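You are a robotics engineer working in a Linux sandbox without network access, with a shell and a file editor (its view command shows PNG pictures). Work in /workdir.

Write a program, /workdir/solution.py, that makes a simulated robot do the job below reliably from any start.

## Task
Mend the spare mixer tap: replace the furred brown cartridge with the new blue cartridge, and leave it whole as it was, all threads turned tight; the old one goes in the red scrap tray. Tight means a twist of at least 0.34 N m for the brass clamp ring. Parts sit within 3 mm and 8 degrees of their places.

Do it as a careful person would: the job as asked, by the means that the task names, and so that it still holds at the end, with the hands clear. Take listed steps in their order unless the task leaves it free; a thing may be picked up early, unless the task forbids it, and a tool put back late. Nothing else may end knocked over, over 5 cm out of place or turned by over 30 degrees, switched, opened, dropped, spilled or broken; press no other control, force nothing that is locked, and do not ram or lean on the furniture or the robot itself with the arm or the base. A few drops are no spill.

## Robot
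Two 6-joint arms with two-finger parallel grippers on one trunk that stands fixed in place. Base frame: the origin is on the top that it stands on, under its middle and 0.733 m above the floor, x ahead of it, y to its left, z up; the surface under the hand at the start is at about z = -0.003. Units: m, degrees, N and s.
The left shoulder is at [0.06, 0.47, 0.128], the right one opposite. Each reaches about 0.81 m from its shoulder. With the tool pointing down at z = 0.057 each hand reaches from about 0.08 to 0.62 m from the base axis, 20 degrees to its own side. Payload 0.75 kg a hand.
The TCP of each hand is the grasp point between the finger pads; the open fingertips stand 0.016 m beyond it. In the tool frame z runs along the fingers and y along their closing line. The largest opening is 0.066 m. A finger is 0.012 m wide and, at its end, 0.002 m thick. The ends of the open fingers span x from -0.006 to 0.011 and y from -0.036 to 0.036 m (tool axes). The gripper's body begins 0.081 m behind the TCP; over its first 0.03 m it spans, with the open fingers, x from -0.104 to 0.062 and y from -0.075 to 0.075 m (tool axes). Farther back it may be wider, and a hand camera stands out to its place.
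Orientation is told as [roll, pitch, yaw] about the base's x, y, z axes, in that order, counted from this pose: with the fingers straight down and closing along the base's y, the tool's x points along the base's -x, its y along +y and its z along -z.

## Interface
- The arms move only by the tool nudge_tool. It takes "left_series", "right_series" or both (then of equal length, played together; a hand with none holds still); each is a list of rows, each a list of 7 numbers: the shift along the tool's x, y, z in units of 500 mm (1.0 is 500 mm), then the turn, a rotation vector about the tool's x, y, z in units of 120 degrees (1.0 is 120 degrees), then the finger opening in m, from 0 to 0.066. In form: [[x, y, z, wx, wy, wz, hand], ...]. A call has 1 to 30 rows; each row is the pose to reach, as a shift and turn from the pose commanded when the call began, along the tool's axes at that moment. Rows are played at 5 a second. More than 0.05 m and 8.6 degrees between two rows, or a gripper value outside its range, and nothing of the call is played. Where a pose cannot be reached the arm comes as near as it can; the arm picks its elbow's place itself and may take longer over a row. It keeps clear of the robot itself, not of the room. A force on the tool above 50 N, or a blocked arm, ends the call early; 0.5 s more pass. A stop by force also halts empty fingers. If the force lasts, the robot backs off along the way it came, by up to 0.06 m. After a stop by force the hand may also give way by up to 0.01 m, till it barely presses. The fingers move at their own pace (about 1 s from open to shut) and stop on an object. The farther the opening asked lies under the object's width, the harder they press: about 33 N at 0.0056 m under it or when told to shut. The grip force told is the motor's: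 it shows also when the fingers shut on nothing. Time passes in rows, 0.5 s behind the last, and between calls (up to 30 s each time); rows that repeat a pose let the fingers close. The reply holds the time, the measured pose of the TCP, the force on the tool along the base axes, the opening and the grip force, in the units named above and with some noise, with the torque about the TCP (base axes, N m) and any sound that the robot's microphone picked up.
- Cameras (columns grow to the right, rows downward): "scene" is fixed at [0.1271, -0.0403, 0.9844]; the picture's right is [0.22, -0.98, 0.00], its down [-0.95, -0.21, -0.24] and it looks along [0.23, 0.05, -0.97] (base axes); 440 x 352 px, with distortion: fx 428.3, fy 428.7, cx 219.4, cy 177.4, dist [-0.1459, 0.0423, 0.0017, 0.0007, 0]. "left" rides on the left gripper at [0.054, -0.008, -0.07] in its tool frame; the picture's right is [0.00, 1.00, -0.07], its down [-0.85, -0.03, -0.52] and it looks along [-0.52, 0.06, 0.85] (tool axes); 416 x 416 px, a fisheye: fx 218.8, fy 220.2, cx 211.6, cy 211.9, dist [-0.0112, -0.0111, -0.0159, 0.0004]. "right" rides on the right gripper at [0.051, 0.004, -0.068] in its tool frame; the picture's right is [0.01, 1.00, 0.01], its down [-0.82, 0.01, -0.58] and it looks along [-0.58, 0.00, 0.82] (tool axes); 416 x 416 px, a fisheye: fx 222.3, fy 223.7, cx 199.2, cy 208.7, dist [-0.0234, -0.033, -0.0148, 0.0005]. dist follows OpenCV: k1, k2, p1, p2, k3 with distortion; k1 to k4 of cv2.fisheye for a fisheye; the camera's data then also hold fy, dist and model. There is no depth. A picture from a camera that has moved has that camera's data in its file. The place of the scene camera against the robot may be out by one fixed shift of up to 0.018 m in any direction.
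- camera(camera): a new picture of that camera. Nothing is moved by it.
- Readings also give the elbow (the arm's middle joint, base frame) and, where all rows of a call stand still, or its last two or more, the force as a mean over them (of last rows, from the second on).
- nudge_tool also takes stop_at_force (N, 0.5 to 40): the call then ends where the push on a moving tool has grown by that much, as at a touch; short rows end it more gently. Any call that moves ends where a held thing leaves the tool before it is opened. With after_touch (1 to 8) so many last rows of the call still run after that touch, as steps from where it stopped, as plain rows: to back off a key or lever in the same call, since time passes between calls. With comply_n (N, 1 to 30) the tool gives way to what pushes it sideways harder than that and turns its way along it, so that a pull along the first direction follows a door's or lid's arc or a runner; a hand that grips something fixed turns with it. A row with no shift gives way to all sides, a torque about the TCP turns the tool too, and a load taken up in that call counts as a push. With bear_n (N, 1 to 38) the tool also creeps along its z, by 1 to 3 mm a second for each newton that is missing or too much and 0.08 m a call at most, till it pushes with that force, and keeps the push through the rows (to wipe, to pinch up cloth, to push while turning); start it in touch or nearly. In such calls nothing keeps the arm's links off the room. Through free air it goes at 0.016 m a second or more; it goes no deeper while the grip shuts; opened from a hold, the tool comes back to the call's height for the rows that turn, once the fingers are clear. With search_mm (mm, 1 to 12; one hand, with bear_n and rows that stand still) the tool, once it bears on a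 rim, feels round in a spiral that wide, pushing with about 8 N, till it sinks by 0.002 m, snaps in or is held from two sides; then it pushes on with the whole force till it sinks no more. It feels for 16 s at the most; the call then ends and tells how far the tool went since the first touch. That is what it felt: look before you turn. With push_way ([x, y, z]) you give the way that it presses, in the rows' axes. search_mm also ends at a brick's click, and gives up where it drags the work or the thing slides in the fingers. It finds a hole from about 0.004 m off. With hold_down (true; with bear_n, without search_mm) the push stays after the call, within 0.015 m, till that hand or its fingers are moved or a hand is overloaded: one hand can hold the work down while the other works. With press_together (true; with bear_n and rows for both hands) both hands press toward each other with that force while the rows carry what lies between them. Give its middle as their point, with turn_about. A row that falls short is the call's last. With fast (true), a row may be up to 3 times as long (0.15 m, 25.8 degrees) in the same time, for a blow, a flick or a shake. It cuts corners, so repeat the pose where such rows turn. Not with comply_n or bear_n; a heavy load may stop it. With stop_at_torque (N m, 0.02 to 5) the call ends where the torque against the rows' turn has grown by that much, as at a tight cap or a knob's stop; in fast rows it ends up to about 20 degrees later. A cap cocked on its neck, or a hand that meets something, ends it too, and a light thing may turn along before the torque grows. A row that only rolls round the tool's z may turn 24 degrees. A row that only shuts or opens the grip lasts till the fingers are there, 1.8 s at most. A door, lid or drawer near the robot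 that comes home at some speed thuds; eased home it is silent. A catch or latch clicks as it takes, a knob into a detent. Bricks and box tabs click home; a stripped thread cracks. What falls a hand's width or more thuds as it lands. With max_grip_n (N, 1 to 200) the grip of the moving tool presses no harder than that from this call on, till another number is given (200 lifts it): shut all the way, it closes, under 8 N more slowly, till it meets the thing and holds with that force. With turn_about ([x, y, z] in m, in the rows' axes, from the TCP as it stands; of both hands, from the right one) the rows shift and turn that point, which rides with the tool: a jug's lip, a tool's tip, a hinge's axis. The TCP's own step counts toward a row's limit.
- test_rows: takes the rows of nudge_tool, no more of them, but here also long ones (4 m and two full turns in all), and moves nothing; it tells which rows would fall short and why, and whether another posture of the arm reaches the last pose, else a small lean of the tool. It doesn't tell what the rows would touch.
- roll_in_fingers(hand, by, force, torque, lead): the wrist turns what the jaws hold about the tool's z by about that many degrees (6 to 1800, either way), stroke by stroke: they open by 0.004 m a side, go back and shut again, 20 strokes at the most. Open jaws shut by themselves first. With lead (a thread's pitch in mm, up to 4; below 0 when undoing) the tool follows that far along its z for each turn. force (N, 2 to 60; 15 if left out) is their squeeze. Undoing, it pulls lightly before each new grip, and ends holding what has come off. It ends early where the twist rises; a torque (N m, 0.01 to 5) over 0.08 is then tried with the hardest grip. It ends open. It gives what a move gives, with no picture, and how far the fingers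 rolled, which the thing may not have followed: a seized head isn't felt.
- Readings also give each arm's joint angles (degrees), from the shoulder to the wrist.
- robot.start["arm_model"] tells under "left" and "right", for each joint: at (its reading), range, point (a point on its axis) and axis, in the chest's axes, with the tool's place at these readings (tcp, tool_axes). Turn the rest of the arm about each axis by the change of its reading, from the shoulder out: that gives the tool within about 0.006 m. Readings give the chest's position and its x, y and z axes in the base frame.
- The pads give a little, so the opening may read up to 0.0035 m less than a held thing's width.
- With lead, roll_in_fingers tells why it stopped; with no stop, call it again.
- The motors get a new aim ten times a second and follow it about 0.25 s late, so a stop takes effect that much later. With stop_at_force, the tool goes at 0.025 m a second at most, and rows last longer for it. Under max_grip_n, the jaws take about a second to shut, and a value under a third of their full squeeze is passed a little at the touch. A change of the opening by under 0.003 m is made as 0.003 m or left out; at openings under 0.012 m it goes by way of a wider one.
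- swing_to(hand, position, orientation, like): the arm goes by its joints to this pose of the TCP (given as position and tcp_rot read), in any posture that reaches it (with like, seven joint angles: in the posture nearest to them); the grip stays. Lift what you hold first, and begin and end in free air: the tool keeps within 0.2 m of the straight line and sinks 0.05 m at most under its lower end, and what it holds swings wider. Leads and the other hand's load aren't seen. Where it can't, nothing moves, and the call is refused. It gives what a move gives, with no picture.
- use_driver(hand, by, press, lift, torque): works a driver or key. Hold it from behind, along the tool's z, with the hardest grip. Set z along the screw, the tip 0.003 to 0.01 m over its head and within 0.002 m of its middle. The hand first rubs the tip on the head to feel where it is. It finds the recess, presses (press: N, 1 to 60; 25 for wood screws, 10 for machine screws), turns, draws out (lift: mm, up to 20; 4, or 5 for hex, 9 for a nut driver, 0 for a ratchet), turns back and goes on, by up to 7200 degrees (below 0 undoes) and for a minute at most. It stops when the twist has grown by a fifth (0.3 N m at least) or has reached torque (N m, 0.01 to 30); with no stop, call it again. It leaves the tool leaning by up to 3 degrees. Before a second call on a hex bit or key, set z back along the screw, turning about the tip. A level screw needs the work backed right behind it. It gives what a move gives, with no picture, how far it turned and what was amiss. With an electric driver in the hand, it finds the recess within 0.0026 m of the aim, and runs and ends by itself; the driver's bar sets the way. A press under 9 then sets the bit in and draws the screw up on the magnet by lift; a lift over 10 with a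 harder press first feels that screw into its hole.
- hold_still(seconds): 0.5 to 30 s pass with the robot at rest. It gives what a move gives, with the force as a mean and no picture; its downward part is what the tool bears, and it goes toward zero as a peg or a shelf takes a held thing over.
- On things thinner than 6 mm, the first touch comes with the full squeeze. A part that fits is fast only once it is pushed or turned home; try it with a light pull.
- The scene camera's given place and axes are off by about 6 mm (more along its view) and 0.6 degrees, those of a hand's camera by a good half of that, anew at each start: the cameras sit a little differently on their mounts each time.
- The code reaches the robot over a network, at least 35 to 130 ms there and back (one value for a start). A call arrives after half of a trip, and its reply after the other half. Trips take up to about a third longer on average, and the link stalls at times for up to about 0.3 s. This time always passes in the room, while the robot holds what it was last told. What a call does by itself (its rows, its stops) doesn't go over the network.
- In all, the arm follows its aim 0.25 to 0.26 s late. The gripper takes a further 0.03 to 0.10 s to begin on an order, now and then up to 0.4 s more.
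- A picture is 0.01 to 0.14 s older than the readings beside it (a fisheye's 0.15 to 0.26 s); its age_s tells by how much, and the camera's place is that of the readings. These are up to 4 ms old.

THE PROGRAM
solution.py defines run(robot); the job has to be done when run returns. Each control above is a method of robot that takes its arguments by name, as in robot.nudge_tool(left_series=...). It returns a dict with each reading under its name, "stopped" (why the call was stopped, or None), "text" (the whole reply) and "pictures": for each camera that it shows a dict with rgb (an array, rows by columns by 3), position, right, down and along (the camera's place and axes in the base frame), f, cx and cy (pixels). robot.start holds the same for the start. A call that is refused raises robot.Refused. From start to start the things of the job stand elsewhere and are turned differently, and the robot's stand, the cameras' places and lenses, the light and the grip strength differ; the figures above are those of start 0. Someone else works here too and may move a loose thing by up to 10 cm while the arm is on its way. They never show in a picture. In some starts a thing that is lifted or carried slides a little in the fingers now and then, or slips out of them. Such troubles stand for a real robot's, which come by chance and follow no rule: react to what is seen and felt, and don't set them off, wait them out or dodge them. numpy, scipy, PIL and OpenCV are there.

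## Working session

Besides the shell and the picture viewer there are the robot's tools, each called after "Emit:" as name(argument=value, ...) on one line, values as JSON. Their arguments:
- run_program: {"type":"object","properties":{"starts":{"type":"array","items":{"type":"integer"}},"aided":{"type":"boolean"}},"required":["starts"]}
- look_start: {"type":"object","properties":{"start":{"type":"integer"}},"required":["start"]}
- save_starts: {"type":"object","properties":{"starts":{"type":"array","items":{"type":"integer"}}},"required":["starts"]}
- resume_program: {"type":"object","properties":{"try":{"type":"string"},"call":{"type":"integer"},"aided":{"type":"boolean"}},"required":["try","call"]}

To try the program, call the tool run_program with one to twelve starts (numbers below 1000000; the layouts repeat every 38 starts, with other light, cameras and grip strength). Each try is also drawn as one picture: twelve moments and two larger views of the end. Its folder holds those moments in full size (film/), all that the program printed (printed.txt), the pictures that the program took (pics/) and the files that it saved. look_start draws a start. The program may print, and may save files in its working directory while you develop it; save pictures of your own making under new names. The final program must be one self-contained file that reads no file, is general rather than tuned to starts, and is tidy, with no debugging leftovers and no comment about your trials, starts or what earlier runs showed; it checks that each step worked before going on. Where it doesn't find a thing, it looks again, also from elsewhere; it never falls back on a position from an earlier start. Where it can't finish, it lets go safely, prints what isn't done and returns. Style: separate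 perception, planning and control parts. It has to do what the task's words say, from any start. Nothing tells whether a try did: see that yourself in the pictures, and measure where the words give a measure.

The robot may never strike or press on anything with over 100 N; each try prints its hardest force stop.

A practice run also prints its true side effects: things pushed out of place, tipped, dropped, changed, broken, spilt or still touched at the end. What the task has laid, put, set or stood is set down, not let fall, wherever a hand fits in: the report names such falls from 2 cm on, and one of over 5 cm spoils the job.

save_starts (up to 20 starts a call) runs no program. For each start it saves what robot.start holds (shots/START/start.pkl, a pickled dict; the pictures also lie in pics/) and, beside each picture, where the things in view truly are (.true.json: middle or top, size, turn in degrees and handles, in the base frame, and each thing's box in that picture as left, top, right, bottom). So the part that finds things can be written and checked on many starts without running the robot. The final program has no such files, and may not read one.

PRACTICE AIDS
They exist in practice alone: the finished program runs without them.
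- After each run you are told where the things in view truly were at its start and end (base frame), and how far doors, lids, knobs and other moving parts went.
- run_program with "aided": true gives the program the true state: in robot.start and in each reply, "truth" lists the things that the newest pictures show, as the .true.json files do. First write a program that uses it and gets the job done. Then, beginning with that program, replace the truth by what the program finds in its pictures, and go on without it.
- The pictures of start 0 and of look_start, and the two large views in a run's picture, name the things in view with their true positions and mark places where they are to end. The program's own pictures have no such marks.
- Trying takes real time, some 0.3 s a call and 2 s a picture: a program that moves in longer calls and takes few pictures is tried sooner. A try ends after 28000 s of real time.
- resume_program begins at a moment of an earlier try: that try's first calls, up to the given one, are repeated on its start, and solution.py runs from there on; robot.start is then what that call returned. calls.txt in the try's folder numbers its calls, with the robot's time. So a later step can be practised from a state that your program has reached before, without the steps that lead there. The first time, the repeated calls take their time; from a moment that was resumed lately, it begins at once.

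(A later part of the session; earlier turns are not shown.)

```bash
cd /workdir && ls && wc -l src/*.py && cat src/a_model.py
```

```text
dev
ed.py
lib.py
lv.py
mk.sh
mont.py
pics
plot.py
runs
sec.sh
shots
shp.py
solution.py
src
start0
t1.py
t2.py
t3.py
t4.py
t5.py
t6.py
t7.py
t8.py
t9.py
tl.py
v
  239 src/a_model.py
  145 src/b_view.py
  231 src/c_scene.py
  147 src/d_parts.py
  137 src/e_plan.py
  172 src/f_hand.py
  379 src/g_job.py
  107 src/z_debug.py
 1557 total
"""Replace the cartridge of a mixer tap with a two-armed robot.

The lever, the cover and the clamp ring come off and wait on the work board, the old cartridge
goes into the scrap tray, the new one is keyed into the bore, and the tap is put together again.

The arms' own readings are coarse, so each hand camera is placed against the edges of the board
and of the tap's base plate, and a held part is measured in the fingers before it is fitted.

Sections: geometry, models, perception, planning, control, job.
Lengths are in metres and angles in degrees, but for joint angles and rotation vectors (radians).
"""
import itertools
import re
from dataclasses import dataclass, field, replace

import cv2
import numpy as np
from scipy import ndimage
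from scipy.optimize import least_squares
from scipy.spatial import cKDTree
from scipy.spatial.transform import Rotation

MM = 0.001
UP = np.array([0.0, 0.0, 1.0])
DOWNWARD = np.diag([-1.0, 1.0, -1.0])


class Failure(Exception):
    """A step could not be done."""


class Dropped(Failure):
    """A part has left the fingers."""


# ======================================================================================
# Geometry
# ======================================================================================

def turn(axes, degrees):
    return Rotation.from_euler(axes, degrees, degrees=True).as_matrix()


def rotvec(matrix):
    return Rotation.from_matrix(matrix).as_rotvec()


def unit(vectors):
    return vectors / (np.linalg.norm(vectors, axis=-1, keepdims=True) + 1e-12)


def wrap(degrees, period=360):
    return (degrees + period / 2) % period - period / 2


def flat_length(vectors):
    return np.linalg.norm(np.asarray(vectors)[..., :2], axis=-1)


def flat_grid(xs, ys, z=0.0):
    x, y = np.meshgrid(xs, ys, indexing="ij")
    return np.stack([x, y, np.full_like(x, z)], -1)


class Pose:
    """A rigid placement with axes R and origin p; calling it maps points out of its frame."""

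    def __init__(self, R=np.eye(3), p=(0, 0, 0)):
        self.R = np.array(R, float)
        self.p = np.array(p, float)

    def __call__(self, points):
        return np.asarray(points, float) @ self.R.T + self.p

    def __matmul__(self, other):
        return Pose(self.R @ other.R, self(other.p))

    def moved(self, shift=(0, 0, 0), rotation=(0, 0, 0)):
        return Pose(Rotation.from_rotvec(rotation).as_matrix() @ self.R, self.p + shift)

    def raised(self, height):
        return self.moved(height * UP)

    def gap(self, other):
        """The shift and the rotation that lead to another pose."""
        return np.r_[other.p - self.p, rotvec(other.R @ self.R.T)]

    @property
    def inverse(self):
        return Pose(self.R.T, -self.R.T @ self.p)

    @property
    def yaw(self):
        return np.degrees(np.arctan2(-self.R[0, 1], self.R[1, 1]))

    @property
    def tilt(self):
        return np.degrees(np.arccos(np.clip(self.R[2, 2], -1, 1)))


def upright(position, yaw):
    return Pose(turn("z", yaw), position)


class Arm:
    """An arm's kinematics, with the joint offsets and the shift that pictures have shown."""
    JOINTS = [0, 1, 3, 4, 5, 6]
    SHOULDER, ELBOW, ROLL = 1, 2, 5

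    def __init__(self, start, side):
        model = start["arm_model"][side]
        chest = Pose(np.array(start["chest axes"]).T, start["chest position"])
        self.home = np.radians(model["at"])[self.JOINTS]
        self.limits = np.radians(model["range"])[self.JOINTS].T
        self.points = chest(model["point"])[self.JOINTS]
        self.axes = unit(np.array(model["axis"])[self.JOINTS] @ chest.R.T)
        self.tool = Pose(Rotation.from_matrix(chest.R @ np.array(model["tool_axes"]).T).as_matrix(),
                         chest(model["tcp"]))
        self.errors = np.zeros(9)

    def chain(self, joints):
        """The tool's pose as the robot reads it, and its Jacobian."""
        link, axes, points = Pose(), [], []
        rotations = Rotation.from_rotvec(self.axes * (joints - self.home)[:, None]).as_matrix()
        for rotation, axis, point in zip(rotations, self.axes, self.points):
            axes.append(link.R @ axis)
            points.append(link(point))
            link = link @ Pose(rotation, point - rotation @ point)
        tool = link @ self.tool
        return tool, np.hstack([np.cross(axes, tool.p - points), axes]).T

    def solve(self, pose, joints):
        """The joints at which the robot reads this pose, or None."""
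        for _ in range(40):
            tool, jacobian = self.chain(joints)
            gap = tool.gap(pose)
            if np.abs(gap).max() < 1e-6:
                return joints if np.all(joints == np.clip(joints, *self.limits)) else None
            step = np.linalg.solve(jacobian.T @ jacobian + 1e-6 * np.eye(6), jacobian.T @ gap)
            joints = wrap(joints + step * min(1, 0.3 / np.abs(step).max()), 2 * np.pi)
        return None

    def true_pose(self, joints):
        return self.chain(joints + self.errors[:6])[0].moved(self.errors[6:])

    def joints_for(self, pose, near=np.radians([40, 20, 70, 0, 80, 0])):
        """The joints at which the tool truly has this pose, or None."""
        joints = self.solve(pose.moved(-self.errors[6:]), near)
        return None if joints is None else joints - self.errors[:6]

    def learn(self, joints, pose):
        """Make the least change of the errors that explains a pose seen at these joints."""
        doubt = np.r_[np.radians([0.3, 0.4, 0.6, 0.6, 0.6, 0.6]), [2 * MM] * 3]
        slopes = np.hstack([self.chain(joints + self.errors[:6])[1], np.eye(6, 3)])
        for _ in range(2):
            self.errors = self.errors + doubt * (np.linalg.pinv(slopes * doubt) @ self.true_pose(joints).gap(pose))

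    def bearing(self, point):
        """Level distance and direction of a point from the shoulder."""
        x, y, _ = point - self.points[self.SHOULDER]
        return np.hypot(x, y), np.degrees(np.arctan2(y, x))


# ======================================================================================
# Models: convex pieces at nominal size, listed from the bottom up
# ======================================================================================

def lathe(*profile, at=(0, 0)):
    """A solid of revolution from (radius, height) pairs in mm."""
    a = np.linspace(0, 2 * np.pi, 48, endpoint=False)
    return MM * np.vstack([np.stack([at[0] + r * np.cos(a), at[1] + r * np.sin(a), 0 * a + z], 1)
                           for r, z in profile])


def block(xs, ys, zs):
    """All combinations of the given coordinates in mm."""
    return MM * np.array(list(itertools.product(xs, ys, zs)), float)


@dataclass(eq=False)
class Part:
    """A part of the tap. Its origin is the middle of its underside."""
    name: str
    pieces: list
    radius: float
    height: float
    seat: float                                  # height of the underside above the board, fitted
    entry: float                                 # the same where the last tight fit begins
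    tips: float                                  # fingertips above the underside in a grasp
    marks: list = field(default_factory=list)    # flat features on its top


STEM = [lathe((10.4, 33), (10.4, 46)), block((-4.4, 4.4), (-4.4, 4.4), (46, 66.7))]
STEM_TOP = [block((-4.4, 4.4), (-4.4, 4.4), [66.7])]
CARTRIDGE = [lathe((14.9, 0), (14.9, 33))] + STEM
LEVER_ARM = np.vstack([block([-15], (-8.3, 8.3), (23, 26.7)), block([-83.1], (-8.8, 8.8), (26, 30.2))])

OLD = Part("old cartridge", CARTRIDGE, 15 * MM, 67 * MM,
           seat=70 * MM, entry=90 * MM, tips=23 * MM, marks=STEM_TOP)
NEW = Part("new cartridge", CARTRIDGE, 15 * MM, 67 * MM,
           seat=70 * MM, entry=90 * MM, tips=20 * MM, marks=STEM_TOP)
SUNK = Part("cartridge in the bore", [lathe((14.9, 33))] + STEM, 15 * MM, 67 * MM,
            seat=70 * MM, entry=90 * MM, tips=24 * MM, marks=STEM_TOP)
RING = Part("clamp ring", [lathe((23.2, 0), (23.2, 21)), lathe((22.3, 22.8))], 23.5 * MM, 23 * MM,
            seat=84 * MM, entry=96 * MM, tips=3 * MM, marks=[lathe((11, 22.8))])
COVER = Part("cover", [lathe((27, 0), (27, 27), (25.8, 31), (22, 33.5), (14, 35.5))], 27 * MM, 35.5 * MM,
             seat=78 * MM, entry=107 * MM, tips=5 * MM, marks=[lathe((12, 35.5))])
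LEVER = Part("lever", [lathe((20.8, 0), (20.7, 14), (17.6, 26.3)), LEVER_ARM, lathe((17.6, 26.3))],
             21 * MM, 31.5 * MM, seat=120 * MM, entry=137 * MM, tips=3 * MM,
             marks=[lathe((2, 26.9), at=(-7, y)) for y in (-3.9, 3.9)])

PLATE_SIDES = MM * np.array([54.9, 80, 94.2, 80])     # from the tap's axis along +x, +y, -x, -y
PLATE_TOP = 9.6 * MM
PLATE = block(np.linspace(-95, 55, 5), np.linspace(-80, 80, 5), (0, 10))
TAP_BODY = [lathe((31, 10), (27, 14), (27, 78), (20, 90)), block((-116, -60, 0), (-15, 15), (30, 57))]
SIDE_NORMALS = np.array([[1.0, 0, 0], [0, 1, 0], [-1, 0, 0], [0, -1, 0]])

TRAY_FLOOR = 4 * MM
TRAY_RIM = 22 * MM
RING_TRAVEL = 5 * MM
KEY_HEIGHT = 4 * MM

FINGERTIPS = block((0, 10), [0], [16])
PAD_MIDDLE = np.array([2, 0, 8]) * MM
GRIPPER_BODY = [block((-30, 30), (-75, 75), (-81, -111)), block((40, 66), (-20, 20), (-62, -111)),
                block((-104, 0), (-25, 25), (-81, -130))]
FULL_OPENING = 66 * MM
# A finger's silhouette lines in the tool frame, y outward from its pad: start, end, inward, samples.
FINGER_LINES = [((10.3, 2.7, 14.2), (16.36, 15.8, -16), (-1, 0, -0.3), 24),
                ((8.0, 0.02, 16.1), (2.2, -0.09, 15.85), (0, 0, -1), 8),
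                ((-0.37, 0.11, 14.2), (-11.32, 3.2, -16), (1, 0, 0), 24)]
# A finger's cross-sections: z, half width, thickness.
FINGER_SECTIONS = [(18, 11, 3), (-10, 16, 14), (-35, 20, 26), (-50, 26, 40), (-80, 30, 50)]


def finger_pieces(opening):
    half = opening / 2 / MM
    return [np.vstack([block((-x, 0, x), (side * half, side * (half + y)), [z]) for z, x, y in pair])
            for side in (-1, 1) for pair in zip(FINGER_SECTIONS, FINGER_SECTIONS[1:])]
```

```bash
cd /workdir && cat src/f_hand.py src/e_plan.py
```

```text
# ======================================================================================
# Control
# ======================================================================================

TOUCH = 6       # N beyond friction that count as a contact


class Hand:
    """Moves one arm and its gripper. Its joints are springs with friction.

    A joint stands still while its command leads its reading by an angle within SLACK, and the
    shoulder's lead beyond that is the gauge of the vertical force.
    """
    SLACK = np.radians([[-0.25, -2.3, -0.8, -0.2, -0.15, -0.25], [0.15, -0.2, 0, 0.2, 0.25, 0.25]])
    SHOULDER_STIFFNESS = 260      # N m per radian

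    def __init__(self, robot, side):
        self.robot, self.side, self.arm = robot, side, Arm(robot.start, side)
        self.outward = 1 if side == "left" else -1
        self.slack = self.SLACK.copy()
        self.held = self.in_hand = None
        self.sounds = []
        self.read(robot.start)
        self.command, self.opening = self.joints, FULL_OPENING
        self.mount = self.pose.inverse @ View(robot.start["pictures"][side]).read

    @property
    def pose(self):
        return self.arm.true_pose(self.joints)

    @property
    def part_pose(self):
        return self.pose @ self.in_hand

    @property
    def lead(self):
        return self.command - self.joints

    def read(self, reply):
        tool = Pose(turn("xyz", reply[f"{self.side}_tcp_rot"]) @ DOWNWARD, reply[f"{self.side}_position"])
        rounded = np.radians(reply[f"{self.side}_joint angles"])[Arm.JOINTS]
        joints = self.arm.solve(tool, rounded)
        self.joints = rounded if joints is None else joints
        self.width = reply[f"{self.side}_gripper_width"]
        self.twist = abs(reply[f"{self.side}_ft_torque"][2])
        self.stopped = reply["stopped"]
        self.sounds += re.findall("snap|pop", str(reply.get("heard")))
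        if self.held and self.width < 1.1 * self.held.radius:
            part, self.held = self.held, None
            raise Dropped(f"the {part.name} slipped out of the fingers")

    def picture(self):
        self.read(self.robot.hold_still(seconds=0.5))
        view = View(self.robot.camera(camera=self.side)["pictures"][self.side])
        view.pose = self.pose @ self.mount
        view.hidden |= view.cover([self.pose(piece) for piece in finger_pieces(self.width + 2 * MM)], 0)
        return view

    def aim(self, joints):
        pose, self.command = self.arm.chain(joints)[0], joints
        self.read(self.robot.swing_to(
            hand=self.side, position=pose.p.tolist(), like=np.insert(np.degrees(joints), 2, 0).tolist(),
            orientation=Rotation.from_matrix(pose.R @ DOWNWARD).as_euler("xyz", degrees=True).tolist()))
        if self.stopped:
            self.command = self.joints
            raise Failure(f"the {self.side} arm was stopped")

    def play(self, commands, **options):
        """Run through joint commands, five a second; tells whether that went without a stop."""
        for first in range(0, len(commands), 30):
            origin, batch = self.arm.chain(self.command)[0].inverse, commands[first:first + 30]
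            steps = [origin @ self.arm.chain(joints)[0] for joints in batch]
            rows = [np.r_[step.p / 0.5, np.degrees(rotvec(step.R)) / 120, self.opening].tolist() for step in steps]
            self.command = batch[-1]
            try:
                self.read(self.robot.nudge_tool(**{f"{self.side}_series": rows}, **options))
            finally:
                if self.stopped:
                    self.command = self.joints
            if self.stopped:
                return False
        return True

    def relax(self):
        self.aim(self.joints + self.slack.mean(0))

    def nudge(self, change):
        """Shift and turn the commanded pose a little."""
        jacobian = self.arm.chain(self.command + self.arm.errors[:6])[1]
        self.aim(self.command + np.linalg.solve(jacobian.T @ jacobian + 1e-5 * np.eye(6), jacobian.T @ change))

    def move(self, goal):
        """Go to a pose along a straight line, to within some millimetres."""
        start = self.pose
        end = self.arm.joints_for(goal)
        if end is None:
            raise Failure(f"a place is out of the {self.side} arm's reach")
        count = int(max(np.linalg.norm(goal.p - start.p) / (25 * MM), np.degrees(np.abs(end - self.joints).sum()) / 7)) + 1
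        turned_at, lead, commands = self.joints, np.clip(self.lead, *self.slack), []
        for share in np.arange(1, count + 1) / count:
            between = self.joints + share * (end - self.joints)
            joints = self.arm.joints_for(Pose(self.arm.true_pose(between).R, start.p + share * (goal.p - start.p)), between)
            joints = between if joints is None else joints
            moves = np.abs(joints - turned_at) > 0.1 * np.ptp(self.slack, axis=0)
            lead = np.where(moves, np.where(joints > turned_at, self.slack[1], self.slack[0]), lead)
            turned_at = np.where(moves, joints, turned_at)
            commands.append(turned_at + lead)
        if not self.play(commands):
            raise Failure(f"the {self.side} arm was stopped")

    def settle(self, goal, tolerance):
        """Work the tool onto a pose nearby, to within this much sideways."""
        for _ in range(15):
            gap = self.pose.gap(goal)
            askew = np.degrees(np.linalg.norm(gap[3:]))
            if flat_length(gap) < tolerance and abs(gap[2]) < 4 * MM and askew < 0.8:
                return
            if flat_length(gap) > 8 * MM or abs(gap[2]) > 6 * MM or askew > 4:
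                self.move(goal)
            else:
                self.nudge(0.7 * gap)

    def slide(self, goal, step, force=TOUCH, steer=0.5, until=lambda: False):
        """Go straight up or down in steps; tells whether that ended before the force was met."""
        down = int(goal.p[2] < self.pose.p[2])
        way = 1 - 2 * down
        free_leads = [self.slack[down, Arm.SHOULDER]] * 2
        idle = way * (self.lead[Arm.SHOULDER] - free_leads[0]) - np.radians(0.4)
        self.command = self.command - way * max(idle, 0) * np.eye(6)[Arm.SHOULDER]
        for _ in range(90):
            gap, height = self.pose.gap(goal), self.pose.p[2]
            if way * gap[2] < 0.7 * MM or until():
                return True
            advance = np.clip(way * gap[2], 1.5 * MM, step)
            self.nudge(np.r_[np.clip(steer * gap[:2], -1.5 * MM, 1.5 * MM), way * advance, 0.6 * steer * gap[3:]])
            if way * (self.pose.p[2] - height) > 0.6 * advance:
                free_leads.append(self.lead[Arm.SHOULDER])
                self.slack[down, Arm.SHOULDER] = np.median(free_leads[-7:])
            elif self.vertical_force(down) > force:
                break
        return False

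    def vertical_force(self, down):
        """How hard the tool pushes down, or else pulls up."""
        excess = (self.lead - self.slack[down])[Arm.SHOULDER] * (2 * down - 1)
        return self.SHOULDER_STIFFNESS * excess / max(self.arm.bearing(self.pose.p)[0], 0.45)

    def press(self, force, until=lambda: False):
        return self.slide(self.pose.raised(-25 * MM), 2 * MM, force, steer=0, until=until)

    def roll(self, degrees, pace=20, **options):
        """Turn the wrist alone, anticlockwise from above, by `pace` degrees a row."""
        way = -np.sign(self.arm.axes[Arm.ROLL] @ self.arm.tool.R[:, 2]) * np.eye(6)[Arm.ROLL]
        angles = np.linspace(0, np.radians(degrees), int(np.ceil(abs(degrees) / pace)) + 1)[1:]
        return self.play([self.command + angle * way for angle in angles], **options)

    def set_fingers(self, opening):
        self.held = None
        self.relax()
        self.opening = opening
        self.play([self.command])

    def grip(self, part, pose, scale):
        """Shut the fingers on a part that has this pose; tells whether they found it."""
        self.set_fingers(0.0)
        if abs(self.width + MM - 2 * part.radius * scale) > 4 * MM:
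            return False
        in_hand = self.pose.inverse @ pose
        self.held, self.in_hand = part, Pose(in_hand.R, in_hand.p * [1, 0, 1])
        return True


# ======================================================================================
# Planning
# ======================================================================================

HEADROOM = 15 * MM
LEAST_ELBOW_BEND = np.radians(33)


def tool_axes(yaw, lean=0):
    """Fingers down, turned by yaw, then leant about their closing line so that they point ahead."""
    return turn("z", yaw) @ turn("y", -lean) @ DOWNWARD


def grasp_pose(scene, part, position, yaw, lean=0):
    """The tool's pose for holding an upright part whose underside is at this position."""
    tool = Pose(tool_axes(yaw, lean))
    return Pose(tool.R, position - np.r_[tool(PAD_MIDDLE)[:2], tool(FINGERTIPS)[:, 2].min() - part.tips * scene.scale])


def opening_for(scene, part):
    return min(FULL_OPENING, 2 * part.radius * scene.scale + 20 * MM)


def travel_level(scene):
    """The height above which fingertips and held parts pass over everything on the board."""
    return max(piece[:, 2].max() for piece in scene.tap_pieces()) + HEADROOM


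def within_reach(arm, pose):
    joints = arm.joints_for(pose)
    return joints is not None and joints[Arm.ELBOW] > LEAST_ELBOW_BEND


def least_lean(scene, arm, part, position, yaw):
    """The smallest lean with which a part can be taken at this place and lifted clear, or None."""
    lifted = np.r_[position[:2], travel_level(scene.without(part))]
    return next((lean for lean in range(0, 46, 3)
                 if all(within_reach(arm, grasp_pose(scene, part, place, yaw, lean)) for place in (lifted, position))),
                None)


def tap_grasp(scene, arm, part):
    """Yaw and lean of the tool for taking a part off the tap or fitting it."""
    direction = arm.bearing(scene.tap.p)[1]
    seat = scene.on_axis(part.seat).p
    options = []
    for limit in (0, 15) if part is LEVER else (0, 30, 90):
        yaw = scene.tap.yaw + np.clip(direction - scene.tap.yaw, -limit, limit)
        lean = least_lean(scene, arm, part, seat, yaw)
        if lean is not None:
            options.append((yaw, lean))
    if not options:
        raise Failure(f"the {part.name} is out of reach")
    return min(options, key=lambda option: option[1])


def cloud(pieces, count):
    """Points spread over convex pieces."""
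    chance = np.random.default_rng(0)
    ends = np.concatenate([chance.choice(piece, (count, 2)) for piece in pieces])
    return ends[:, 0] + chance.beta(0.5, 0.5, (len(ends), 1)) * (ends[:, 1] - ends[:, 0])


def obstacles(scene, but):
    """All things but one, as a function that tells how far a set of points keeps from them."""
    rise, along = np.meshgrid(np.arange(0, 0.28, 0.01), np.arange(-0.35, 0.35, 0.01))
    leaflet = np.stack([scene.board_sides[0] + 20 * MM + 0.6 * rise, along, rise], -1).reshape(-1, 3)
    others = scene.without(but)
    pieces = others.tap_pieces() + others.loose_pieces() + scene.tray_pieces() + scene.placed([PLATE], scene.tap)
    tree = cKDTree(np.vstack([cloud(pieces, 1000), scene.board(leaflet)]))
    return lambda points, enough: min(enough, tree.query(points, distance_upper_bound=enough)[0].min())


def gripper_points(scene, part):
    return cloud(finger_pieces(opening_for(scene, part)) + GRIPPER_BODY, 40)


def board_grasp(scene, arm, part, least):
    """Yaw and lean (at least `least`) of the tool for taking a part that stands on the board."""
    pose = scene.loose[part]
    room, gripper = obstacles(scene, part), gripper_points(scene, part)
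    usual = pose.yaw + tap_grasp(scene, arm, part)[0] - scene.tap.yaw if part is LEVER else 0
    options = []
    for extra in (0,) if part is LEVER else range(-105, 106, 15):
        yaw = wrap(usual + extra)
        lean = least_lean(scene, arm, part, pose.p, yaw)
        if lean is not None:
            lean = max(lean, least)
            clear = room(grasp_pose(scene, part, pose.p, yaw, lean)(gripper), 18 * MM)
            options.append((clear / MM - 0.01 * abs(extra) - 0.2 * lean, yaw, lean))
    if not options:
        raise Failure(f"the {part.name} is out of reach")
    return max(options)[1:]


def parking_place(scene, arm, part, in_hand):
    """A free place on the board for a held part: the part's pose there."""
    room, tool = obstacles(scene, part), in_hand.inverse
    gripper, body = tool(gripper_points(scene, part)), cloud(scene.placed(part.pieces, Pose()), 60)
    spots = board_grid(scene, -part.radius - 12 * MM, 12 * MM).reshape(-1, 3)
    options = []
    for spot in spots:
        distance = arm.bearing(spot)[0]
        if not 0.24 < distance < 0.6 or flat_length(spot) < 0.2 or room([spot], 35 * MM) < 35 * MM:
            continue
        for yaw in (0, -30, 30, -60, 60):
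            pose = upright(spot, yaw - tool.yaw)
            clear = min(room(pose(body), 35 * MM), 2 * room(pose(gripper), 20 * MM))
            merit = (clear + 0.2 * min(scene.board_margin(spot), 55 * MM) - 0.02 * flat_length(spot - scene.tap.p)
                     - 0.1 * max(0, distance - 0.48) - 0.02 * MM * abs(yaw))
            options.append((merit, pose))
    for _, pose in sorted(options, key=lambda option: -option[0]):
        if all(within_reach(arm, pose.raised(z) @ tool) for z in (travel_level(scene) - scene.level, 0)):
            return pose
    raise Failure(f"there is no free place for the {part.name}")


def is_free(scene, part, place):
    return obstacles(scene, part)(cloud(scene.placed(part.pieces, place), 60), 12 * MM) >= 12 * MM


def tray_place(scene, arm, position, in_hand):
    """The held part's pose on the tray's floor, with the hand pointing away from its shoulder."""
    return upright([*position[:2], scene.level + TRAY_FLOOR], arm.bearing(position)[1] - in_hand.inverse.yaw)


def viewpoint(arm, place, height, aside=0, roll=0):
    """A pose this high above a place, and as nearly over it as can be, that points the tool at it."""
    frame = upright(place, arm.bearing(place)[1])
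    for back in np.arange(0, 0.3, 0.02):
        slant = np.degrees([-np.arctan2(back, height), -np.arctan2(aside, np.hypot(back, height))])
        pose = frame @ Pose(turn("YXZ", [*slant, roll]) @ DOWNWARD, [-back, aside, height])
        if within_reach(arm, pose):
            return pose
    raise Failure("a place cannot be looked at")
```

```bash
cd /workdir && cat src/g_job.py
```

```text
# ======================================================================================
# The job
# ======================================================================================

TRIES = 4
SURVEY_HEIGHT = 0.225
STROKE = 240
TIGHT_READING = 0.62      # N m at the wrist, of which its own friction takes up to 0.2
SEARCH_PATTERN = MM * np.array([(0, 0), (0, 0), (1, 0), (-1, 0), (0, 1), (0, -1), (2, 0), (-2, 0),
                                (1.3, 1.3), (-1.3, -1.3), (1.3, -1.3), (-1.3, 1.3)])


class Job:
    def __init__(self, robot):
        self.left, self.right = self.hands = Hand(robot, "left"), Hand(robot, "right")
        self.scene = self.worker = self.active = None

    def steps(self):
        return [("look over the work", self.look_over),
                ("take off the lever", lambda: self.remove(self.worker, LEVER, self.park)),
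                ("take off the cover", lambda: self.remove(self.worker, COVER, self.park)),
                ("undo the clamp ring", self.undo_ring),
                ("take off the clamp ring", lambda: self.remove(self.worker, RING, self.park)),
                ("put the old cartridge in the tray", lambda: self.remove(self.right, OLD, self.scrap)),
                ("put in the new cartridge", lambda: self.install(self.left, NEW)),
                ("turn the new cartridge onto its key", self.key_cartridge),
                ("put on the clamp ring", lambda: self.install(self.worker, RING)),
                ("tighten the clamp ring", self.tighten_ring),
                ("put on the cover", lambda: self.install(self.worker, COVER)),
                ("put on the lever", lambda: self.install(self.worker, LEVER)),
                ("take the hands away", lambda: self.use(None))]

    # ---- Looking and getting about

    def look_over(self):
        """Find the tap, the board, the tray and the new cartridge."""
        shots, sightings = [], []
        for hand in self.hands:
            hand.relax()
            self.rest(hand)
        for hand in self.hands:
            self.use(hand)
            shots += self.take_survey_pictures(hand, sightings)
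        self.scene = survey(shots)
        for view, *_ in shots:
            self.update_loose_things(view)
        self.worker = min(self.hands, key=lambda hand: hand.arm.bearing(self.scene.tap.p)[0])

    def take_survey_pictures(self, hand, sightings):
        """Aim the camera at the tap from several sides, homing in on where it has been sighted."""
        shots, mounts = [], []
        for k, (aside, roll) in enumerate([(0, 0), (0.09, 0), (0, -100), (0, 100), (-0.09, 0)] * 3):
            target = np.median(sightings, axis=0) if sightings else np.array([0.32, (0, 0.12, -0.12)[k % 3], 0])
            hand.move(viewpoint(hand.arm, target, SURVEY_HEIGHT, aside, roll))
            view = hand.picture()
            mounts.append(hand.mount.gap(calibrate_mount(view, hand.mount, hand.width)))
            middle = register(view)
            if middle is not None:
                sightings.append(middle)
                if flat_length(middle - target) < 50 * MM:
                    shots.append((view, hand.arm, hand.joints))
            if len(shots) == 5:
                hand.mount = hand.mount.moved(*np.median(mounts, axis=0).reshape(2, 3))
                return [(*shot, hand.mount) for shot in shots]
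        raise Failure("the tap was not found")

    def look(self, hand):
        """Take a picture and correct from it where the hand is and how its part sits in it."""
        view = hand.picture()
        fingers = view.hidden
        if hand.held:
            in_hand, share = measure_held(view, hand.held, self.scene.scale, hand.pose, hand.in_hand)
            if share > JUST_SEEN:
                hand.in_hand = in_hand
            view.hidden = fingers | view.cover(self.scene.placed(hand.held.pieces, hand.part_pose), 3)
        track(self.scene, view)
        hand.arm.learn(hand.joints, view.pose @ hand.mount.inverse)
        return view

    def update_loose_things(self, view):
        self.scene.tray, self.scene.tray_sides = find_tray(self.scene, view) or (self.scene.tray, self.scene.tray_sides)
        if NEW not in self.scene.fitted and self.left.held is not NEW:
            pose = find_standing(self.scene, view, NEW)
            if pose:
                self.scene.loose[NEW] = pose

    def rest(self, hand):
        hand.move(Pose(tool_axes(-30 * hand.outward), [0.27, 0.36 * hand.outward, 0.29]))

    def use(self, hand):
        """Clear the work of the other hand."""
        if self.active not in (None, hand):
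            self.rise(self.active)
            self.rest(self.active)
        self.active = hand

    def lifted(self, hand, pose):
        """The pose, raised if need be till the fingers and their part pass over everything."""
        lowest = min(pose(FINGERTIPS)[:, 2].min(), (pose @ hand.in_hand).p[2] if hand.held else np.inf)
        return pose.raised(max(0, travel_level(self.scene) - lowest)) if self.scene else pose

    def rise(self, hand):
        above = self.lifted(hand, hand.pose)
        if above.p[2] > hand.pose.p[2] + 4 * MM:
            hand.move(above)

    def go_over(self, hand, pose):
        self.use(hand)
        self.rise(hand)
        hand.move(self.lifted(hand, pose))

    def let_go(self, hand, part):
        """Open the fingers and draw them up off a part."""
        hand.set_fingers(opening_for(self.scene, part))
        hand.slide(hand.pose.raised((part.height - part.tips) * self.scene.scale), 7 * MM, force=15)

    # ---- Taking and setting down

    def reach_round(self, hand, part, yaw, lean, height=None):
        """Bring the open fingers down on both sides of a part on the tap."""
        def goal():
            return grasp_pose(self.scene, part, self.scene.on_axis(height or part.seat).p, yaw, lean)

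        self.go_over(hand, goal())
        hand.set_fingers(opening_for(self.scene, part))
        self.look(hand)
        hand.settle(self.lifted(hand, goal()), 1 * MM)
        for above in (part.height - part.tips + 6 * MM, 0):
            if hand.pose.p[2] > goal().p[2] + above and not hand.slide(goal().raised(above), 5 * MM):
                break
            self.look(hand)
        hand.settle(goal(), 0.6 * MM)

    def take_from_tap(self, hand, part):
        scene = self.scene
        height = part.seat + (RING_TRAVEL if part is RING else 0)
        self.reach_round(hand, part, *tap_grasp(scene, hand.arm, part), height)
        if not hand.grip(part, scene.on_axis(height), scene.scale):
            self.let_go(hand, part)
            return
        start = hand.pose
        if not hand.slide(start.raised(14 * MM), 2.5 * MM, force=25):
            raise Failure(f"the {part.name} is stuck")
        scene.fitted.remove(part)
        hand.slide(self.lifted(hand, start), 5 * MM, force=15)
        self.look(hand)

    def seek(self, hand, part):
        """Find a part on the board, looking first where it was last seen."""
        scene = self.scene
        places = [scene.loose[part].p] if part in scene.loose else []
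        places += list(scene.board([[x, hand.outward * y, 0] for x, y in ((0, 0.18), (-0.1, 0.14), (-0.05, 0))]))
        for place in places:
            self.go_over(hand, viewpoint(hand.arm, place, 0.14))
            view = self.look(hand)
            self.update_loose_things(view)
            pose = find_standing(scene, view, part)
            if pose:
                scene.loose[part] = pose
                return
        raise Failure(f"the {part.name} was not found")

    def take_from_board(self, hand, part):
        scene = self.scene
        hand.set_fingers(FULL_OPENING)
        self.seek(hand, part)
        yaw, lean = board_grasp(scene, hand.arm, part, tap_grasp(scene, hand.arm, part)[1])

        def goal():
            return grasp_pose(scene, part, scene.loose[part].p, yaw, lean)

        self.go_over(hand, goal())
        hand.set_fingers(opening_for(scene, part))
        hover = (part.height - part.tips) * scene.scale + HEADROOM
        hand.move(goal().raised(hover))
        for height in (hover, 0):
            pose = find_standing(scene, self.look(hand), part)
            if pose is None or flat_length(pose.p - scene.loose[part].p) > 15 * MM:
                return
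            scene.loose[part] = pose
            hand.settle(goal().raised(height), 1 * MM)
            if height:
                hand.slide(goal(), 5 * MM)
        if hand.grip(part, scene.loose[part], scene.scale):
            del scene.loose[part]
        else:
            self.let_go(hand, part)

    def set_down(self, hand, place):
        """Lower the held part till it stands at a place, and let go; returns its pose."""
        part = hand.held
        hand.move(place.raised(30 * MM) @ hand.in_hand.inverse)
        self.look(hand)
        goal = place @ hand.in_hand.inverse
        hand.settle(goal.raised(hand.pose.p[2] - goal.p[2]), 3 * MM)
        hand.slide(goal.raised(-15 * MM), 3 * MM)
        pose = hand.part_pose
        if abs(pose.p[2] - place.p[2]) > 8 * MM:
            self.rise(hand)
            return None
        self.let_go(hand, part)
        return upright([*pose.p[:2], place.p[2]], pose.yaw)

    def park(self, hand):
        scene, part = self.scene, hand.held
        for _ in range(2):
            place = parking_place(scene, hand.arm, part, hand.in_hand)
            self.go_over(hand, place @ hand.in_hand.inverse)
            self.update_loose_things(self.look(hand))
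            if is_free(scene, part, place):
                pose = self.set_down(hand, place)
                if pose:
                    scene.loose[part] = pose
                    return True
        return False

    def scrap(self, hand):
        scene = self.scene
        for _ in range(3):
            before = scene.tray.p if scene.tray else scene.board([0.02, -0.2, 0])
            place = tray_place(scene, hand.arm, before, hand.in_hand)
            self.go_over(hand, place.moved(upright(before, 0).R @ [0, 0, 0]) @ hand.in_hand.inverse)
            self.update_loose_things(self.look(hand))
            if scene.tray and flat_length(scene.tray.p - before) < 10 * MM:
                return bool(self.set_down(hand, tray_place(scene, hand.arm, scene.tray.p, hand.in_hand)))
        return False

    def carry(self, hand, part, deliver):
        """Take a part from wherever it is and deliver it, starting again after a mishap."""
        for _ in range(TRIES):
            try:
                if hand.held is None:
                    (self.take_from_tap if part in self.scene.fitted else self.take_from_board)(hand, part)
                if hand.held and deliver(hand):
                    return
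            except Dropped as mishap:
                print(f"Note: {mishap}.")
                hand.set_fingers(FULL_OPENING)
        raise Failure(f"the {part.name} could not be brought to its place")

    def remove(self, hand, part, deliver):
        self.carry(hand, part, deliver)

    def install(self, hand, part):
        self.carry(hand, part, self.fit)

    # ---- Work on the tap

    def fit(self, hand):
        """Lower the held part onto the tap, feeling for the way in, and press it home."""
        scene, part = self.scene, hand.held
        tool_yaw = tap_grasp(scene, hand.arm, part)[0]

        def goal(height, offset=(0, 0)):
            tool = hand.in_hand.inverse
            yaw = scene.tap.yaw if part is LEVER else tool_yaw - tool.yaw
            return upright(scene.tap([*offset, height * scene.scale]), yaw) @ tool

        hover, inside = part.entry + 10 * MM, part.entry - 4 * MM
        self.go_over(hand, goal(hover))
        self.look(hand)
        hand.settle(self.lifted(hand, goal(hover)), 1 * MM)
        for offset in SEARCH_PATTERN:
            hand.slide(goal(hover), 4 * MM)
            self.look(hand)
            hand.settle(goal(hover, offset), 0.4 * MM)
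            hand.slide(goal(part.seat - 5 * MM, offset), 2 * MM)
            if hand.pose.p[2] < goal(inside).p[2]:
                break
        else:
            return False
        if part in (COVER, LEVER):
            hand.press(32, until=lambda: hand.sounds[-1:] == ["snap"])
        scene.fitted.append(part)
        self.let_go(hand, part)
        hand.sounds.clear()
        self.look(hand)
        return True

    def regrip(self, hand, part, yaw, height):
        """Turn the open fingers back to this yaw and shut them on a part on the tap's axis."""
        middle = hand.arm.bearing(self.scene.tap.p)[1]
        hand.roll(wrap(yaw - middle) - wrap(hand.pose.yaw - middle))
        self.look(hand)
        pose = self.scene.on_axis(height)
        hand.settle(Pose(tool_axes(yaw), pose.p + (part.tips * self.scene.scale + FINGERTIPS[0, 2]) * UP), 0.5 * MM)
        if not hand.grip(part, pose, self.scene.scale):
            raise Failure(f"the fingers did not find the {part.name}")

    def undo_ring(self):
        hand = self.worker
        middle = hand.arm.bearing(self.scene.tap.p)[1]
        self.reach_upright(hand, RING, RING.seat + RING_TRAVEL / 2)
        for stroke in range(7):
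            self.regrip(hand, RING, middle - STROKE / 2, RING.seat + RING_TRAVEL / 2)
            if stroke == 0:
                hand.press(12)
                hand.roll(24, pace=4)
                hand.relax()
            hand.roll(STROKE)
            hand.set_fingers(FULL_OPENING)
        hand.roll(-STROKE / 2)
        self.leave_upright(hand, RING)

    def reach_upright(self, hand, part, height):
        """Bring the open fingers round a part with the wrist on the tap's axis."""
        scene = self.scene
        yaw, place = hand.arm.bearing(scene.tap.p)[1], scene.on_axis(height).p
        self.reach_round(hand, part, yaw, least_lean(scene, hand.arm, part, place, yaw), height)
        hand.settle(grasp_pose(scene, part, place, yaw), 1 * MM)

    def leave_upright(self, hand, part):
        scene = self.scene
        yaw = hand.arm.bearing(scene.tap.p)[1]
        hand.set_fingers(FULL_OPENING)
        hand.roll(wrap(yaw - hand.pose.yaw))
        place = scene.on_axis(part.seat).p
        hand.move(self.lifted(hand, grasp_pose(scene, part, place, yaw, least_lean(scene, hand.arm, part, place, yaw))))

    def tighten_ring(self):
        hand = self.worker
        middle = hand.arm.bearing(self.scene.tap.p)[1]
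        self.reach_upright(hand, RING, RING.seat + RING_TRAVEL / 2)
        for stroke in range(10):
            self.regrip(hand, RING, middle + STROKE / 2, RING.seat + RING_TRAVEL / 2)
            hand.press(2)
            if not hand.roll(-STROKE, pace=12 if stroke < 3 else 4, stop_at_torque=0.2):
                break
            hand.set_fingers(FULL_OPENING)
        else:
            raise Failure("the clamp ring does not get tight")
        hand.press(12)
        for _ in range(15):
            hand.roll(-2.5)
            if hand.twist > TIGHT_READING:
                break
        else:
            raise Failure("the clamp ring does not get tight")
        self.leave_upright(hand, RING)

    def key_cartridge(self):
        hand, scene = self.worker, self.scene
        middle = hand.arm.bearing(scene.tap.p)[1]
        self.reach_upright(hand, SUNK, SUNK.seat + KEY_HEIGHT)
        self.regrip(hand, SUNK, middle + 100, SUNK.seat + KEY_HEIGHT)
        start = hand.pose.p[2]
        hand.press(4)
        for _ in range(42):
            if hand.pose.p[2] < start - 0.6 * KEY_HEIGHT or hand.twist > 0.3:
                break
            hand.roll(-5)
        else:
            raise Failure("the new cartridge does not find its key")
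        hand.press(10)
        hand.set_fingers(opening_for(scene, SUNK))
        self.look(hand)
        self.leave_upright(hand, SUNK)

    def give_up(self):
        """Put down whatever is held and take the hands away."""
        hand = self.active
        if hand.held:
            self.park(hand)
        self.use(None)


def run(robot):
    job = Job(robot)
    steps = job.steps()
    for done, (_, step) in enumerate(steps):
        try:
            step()
        except (Failure, robot.Refused) as trouble:
            print(f"Stopped because {trouble}. Not done: {', '.join(name for name, _ in steps[done:])}.")
            job.give_up()
            return
    print("The cartridge is replaced and the tap is whole again.")
```

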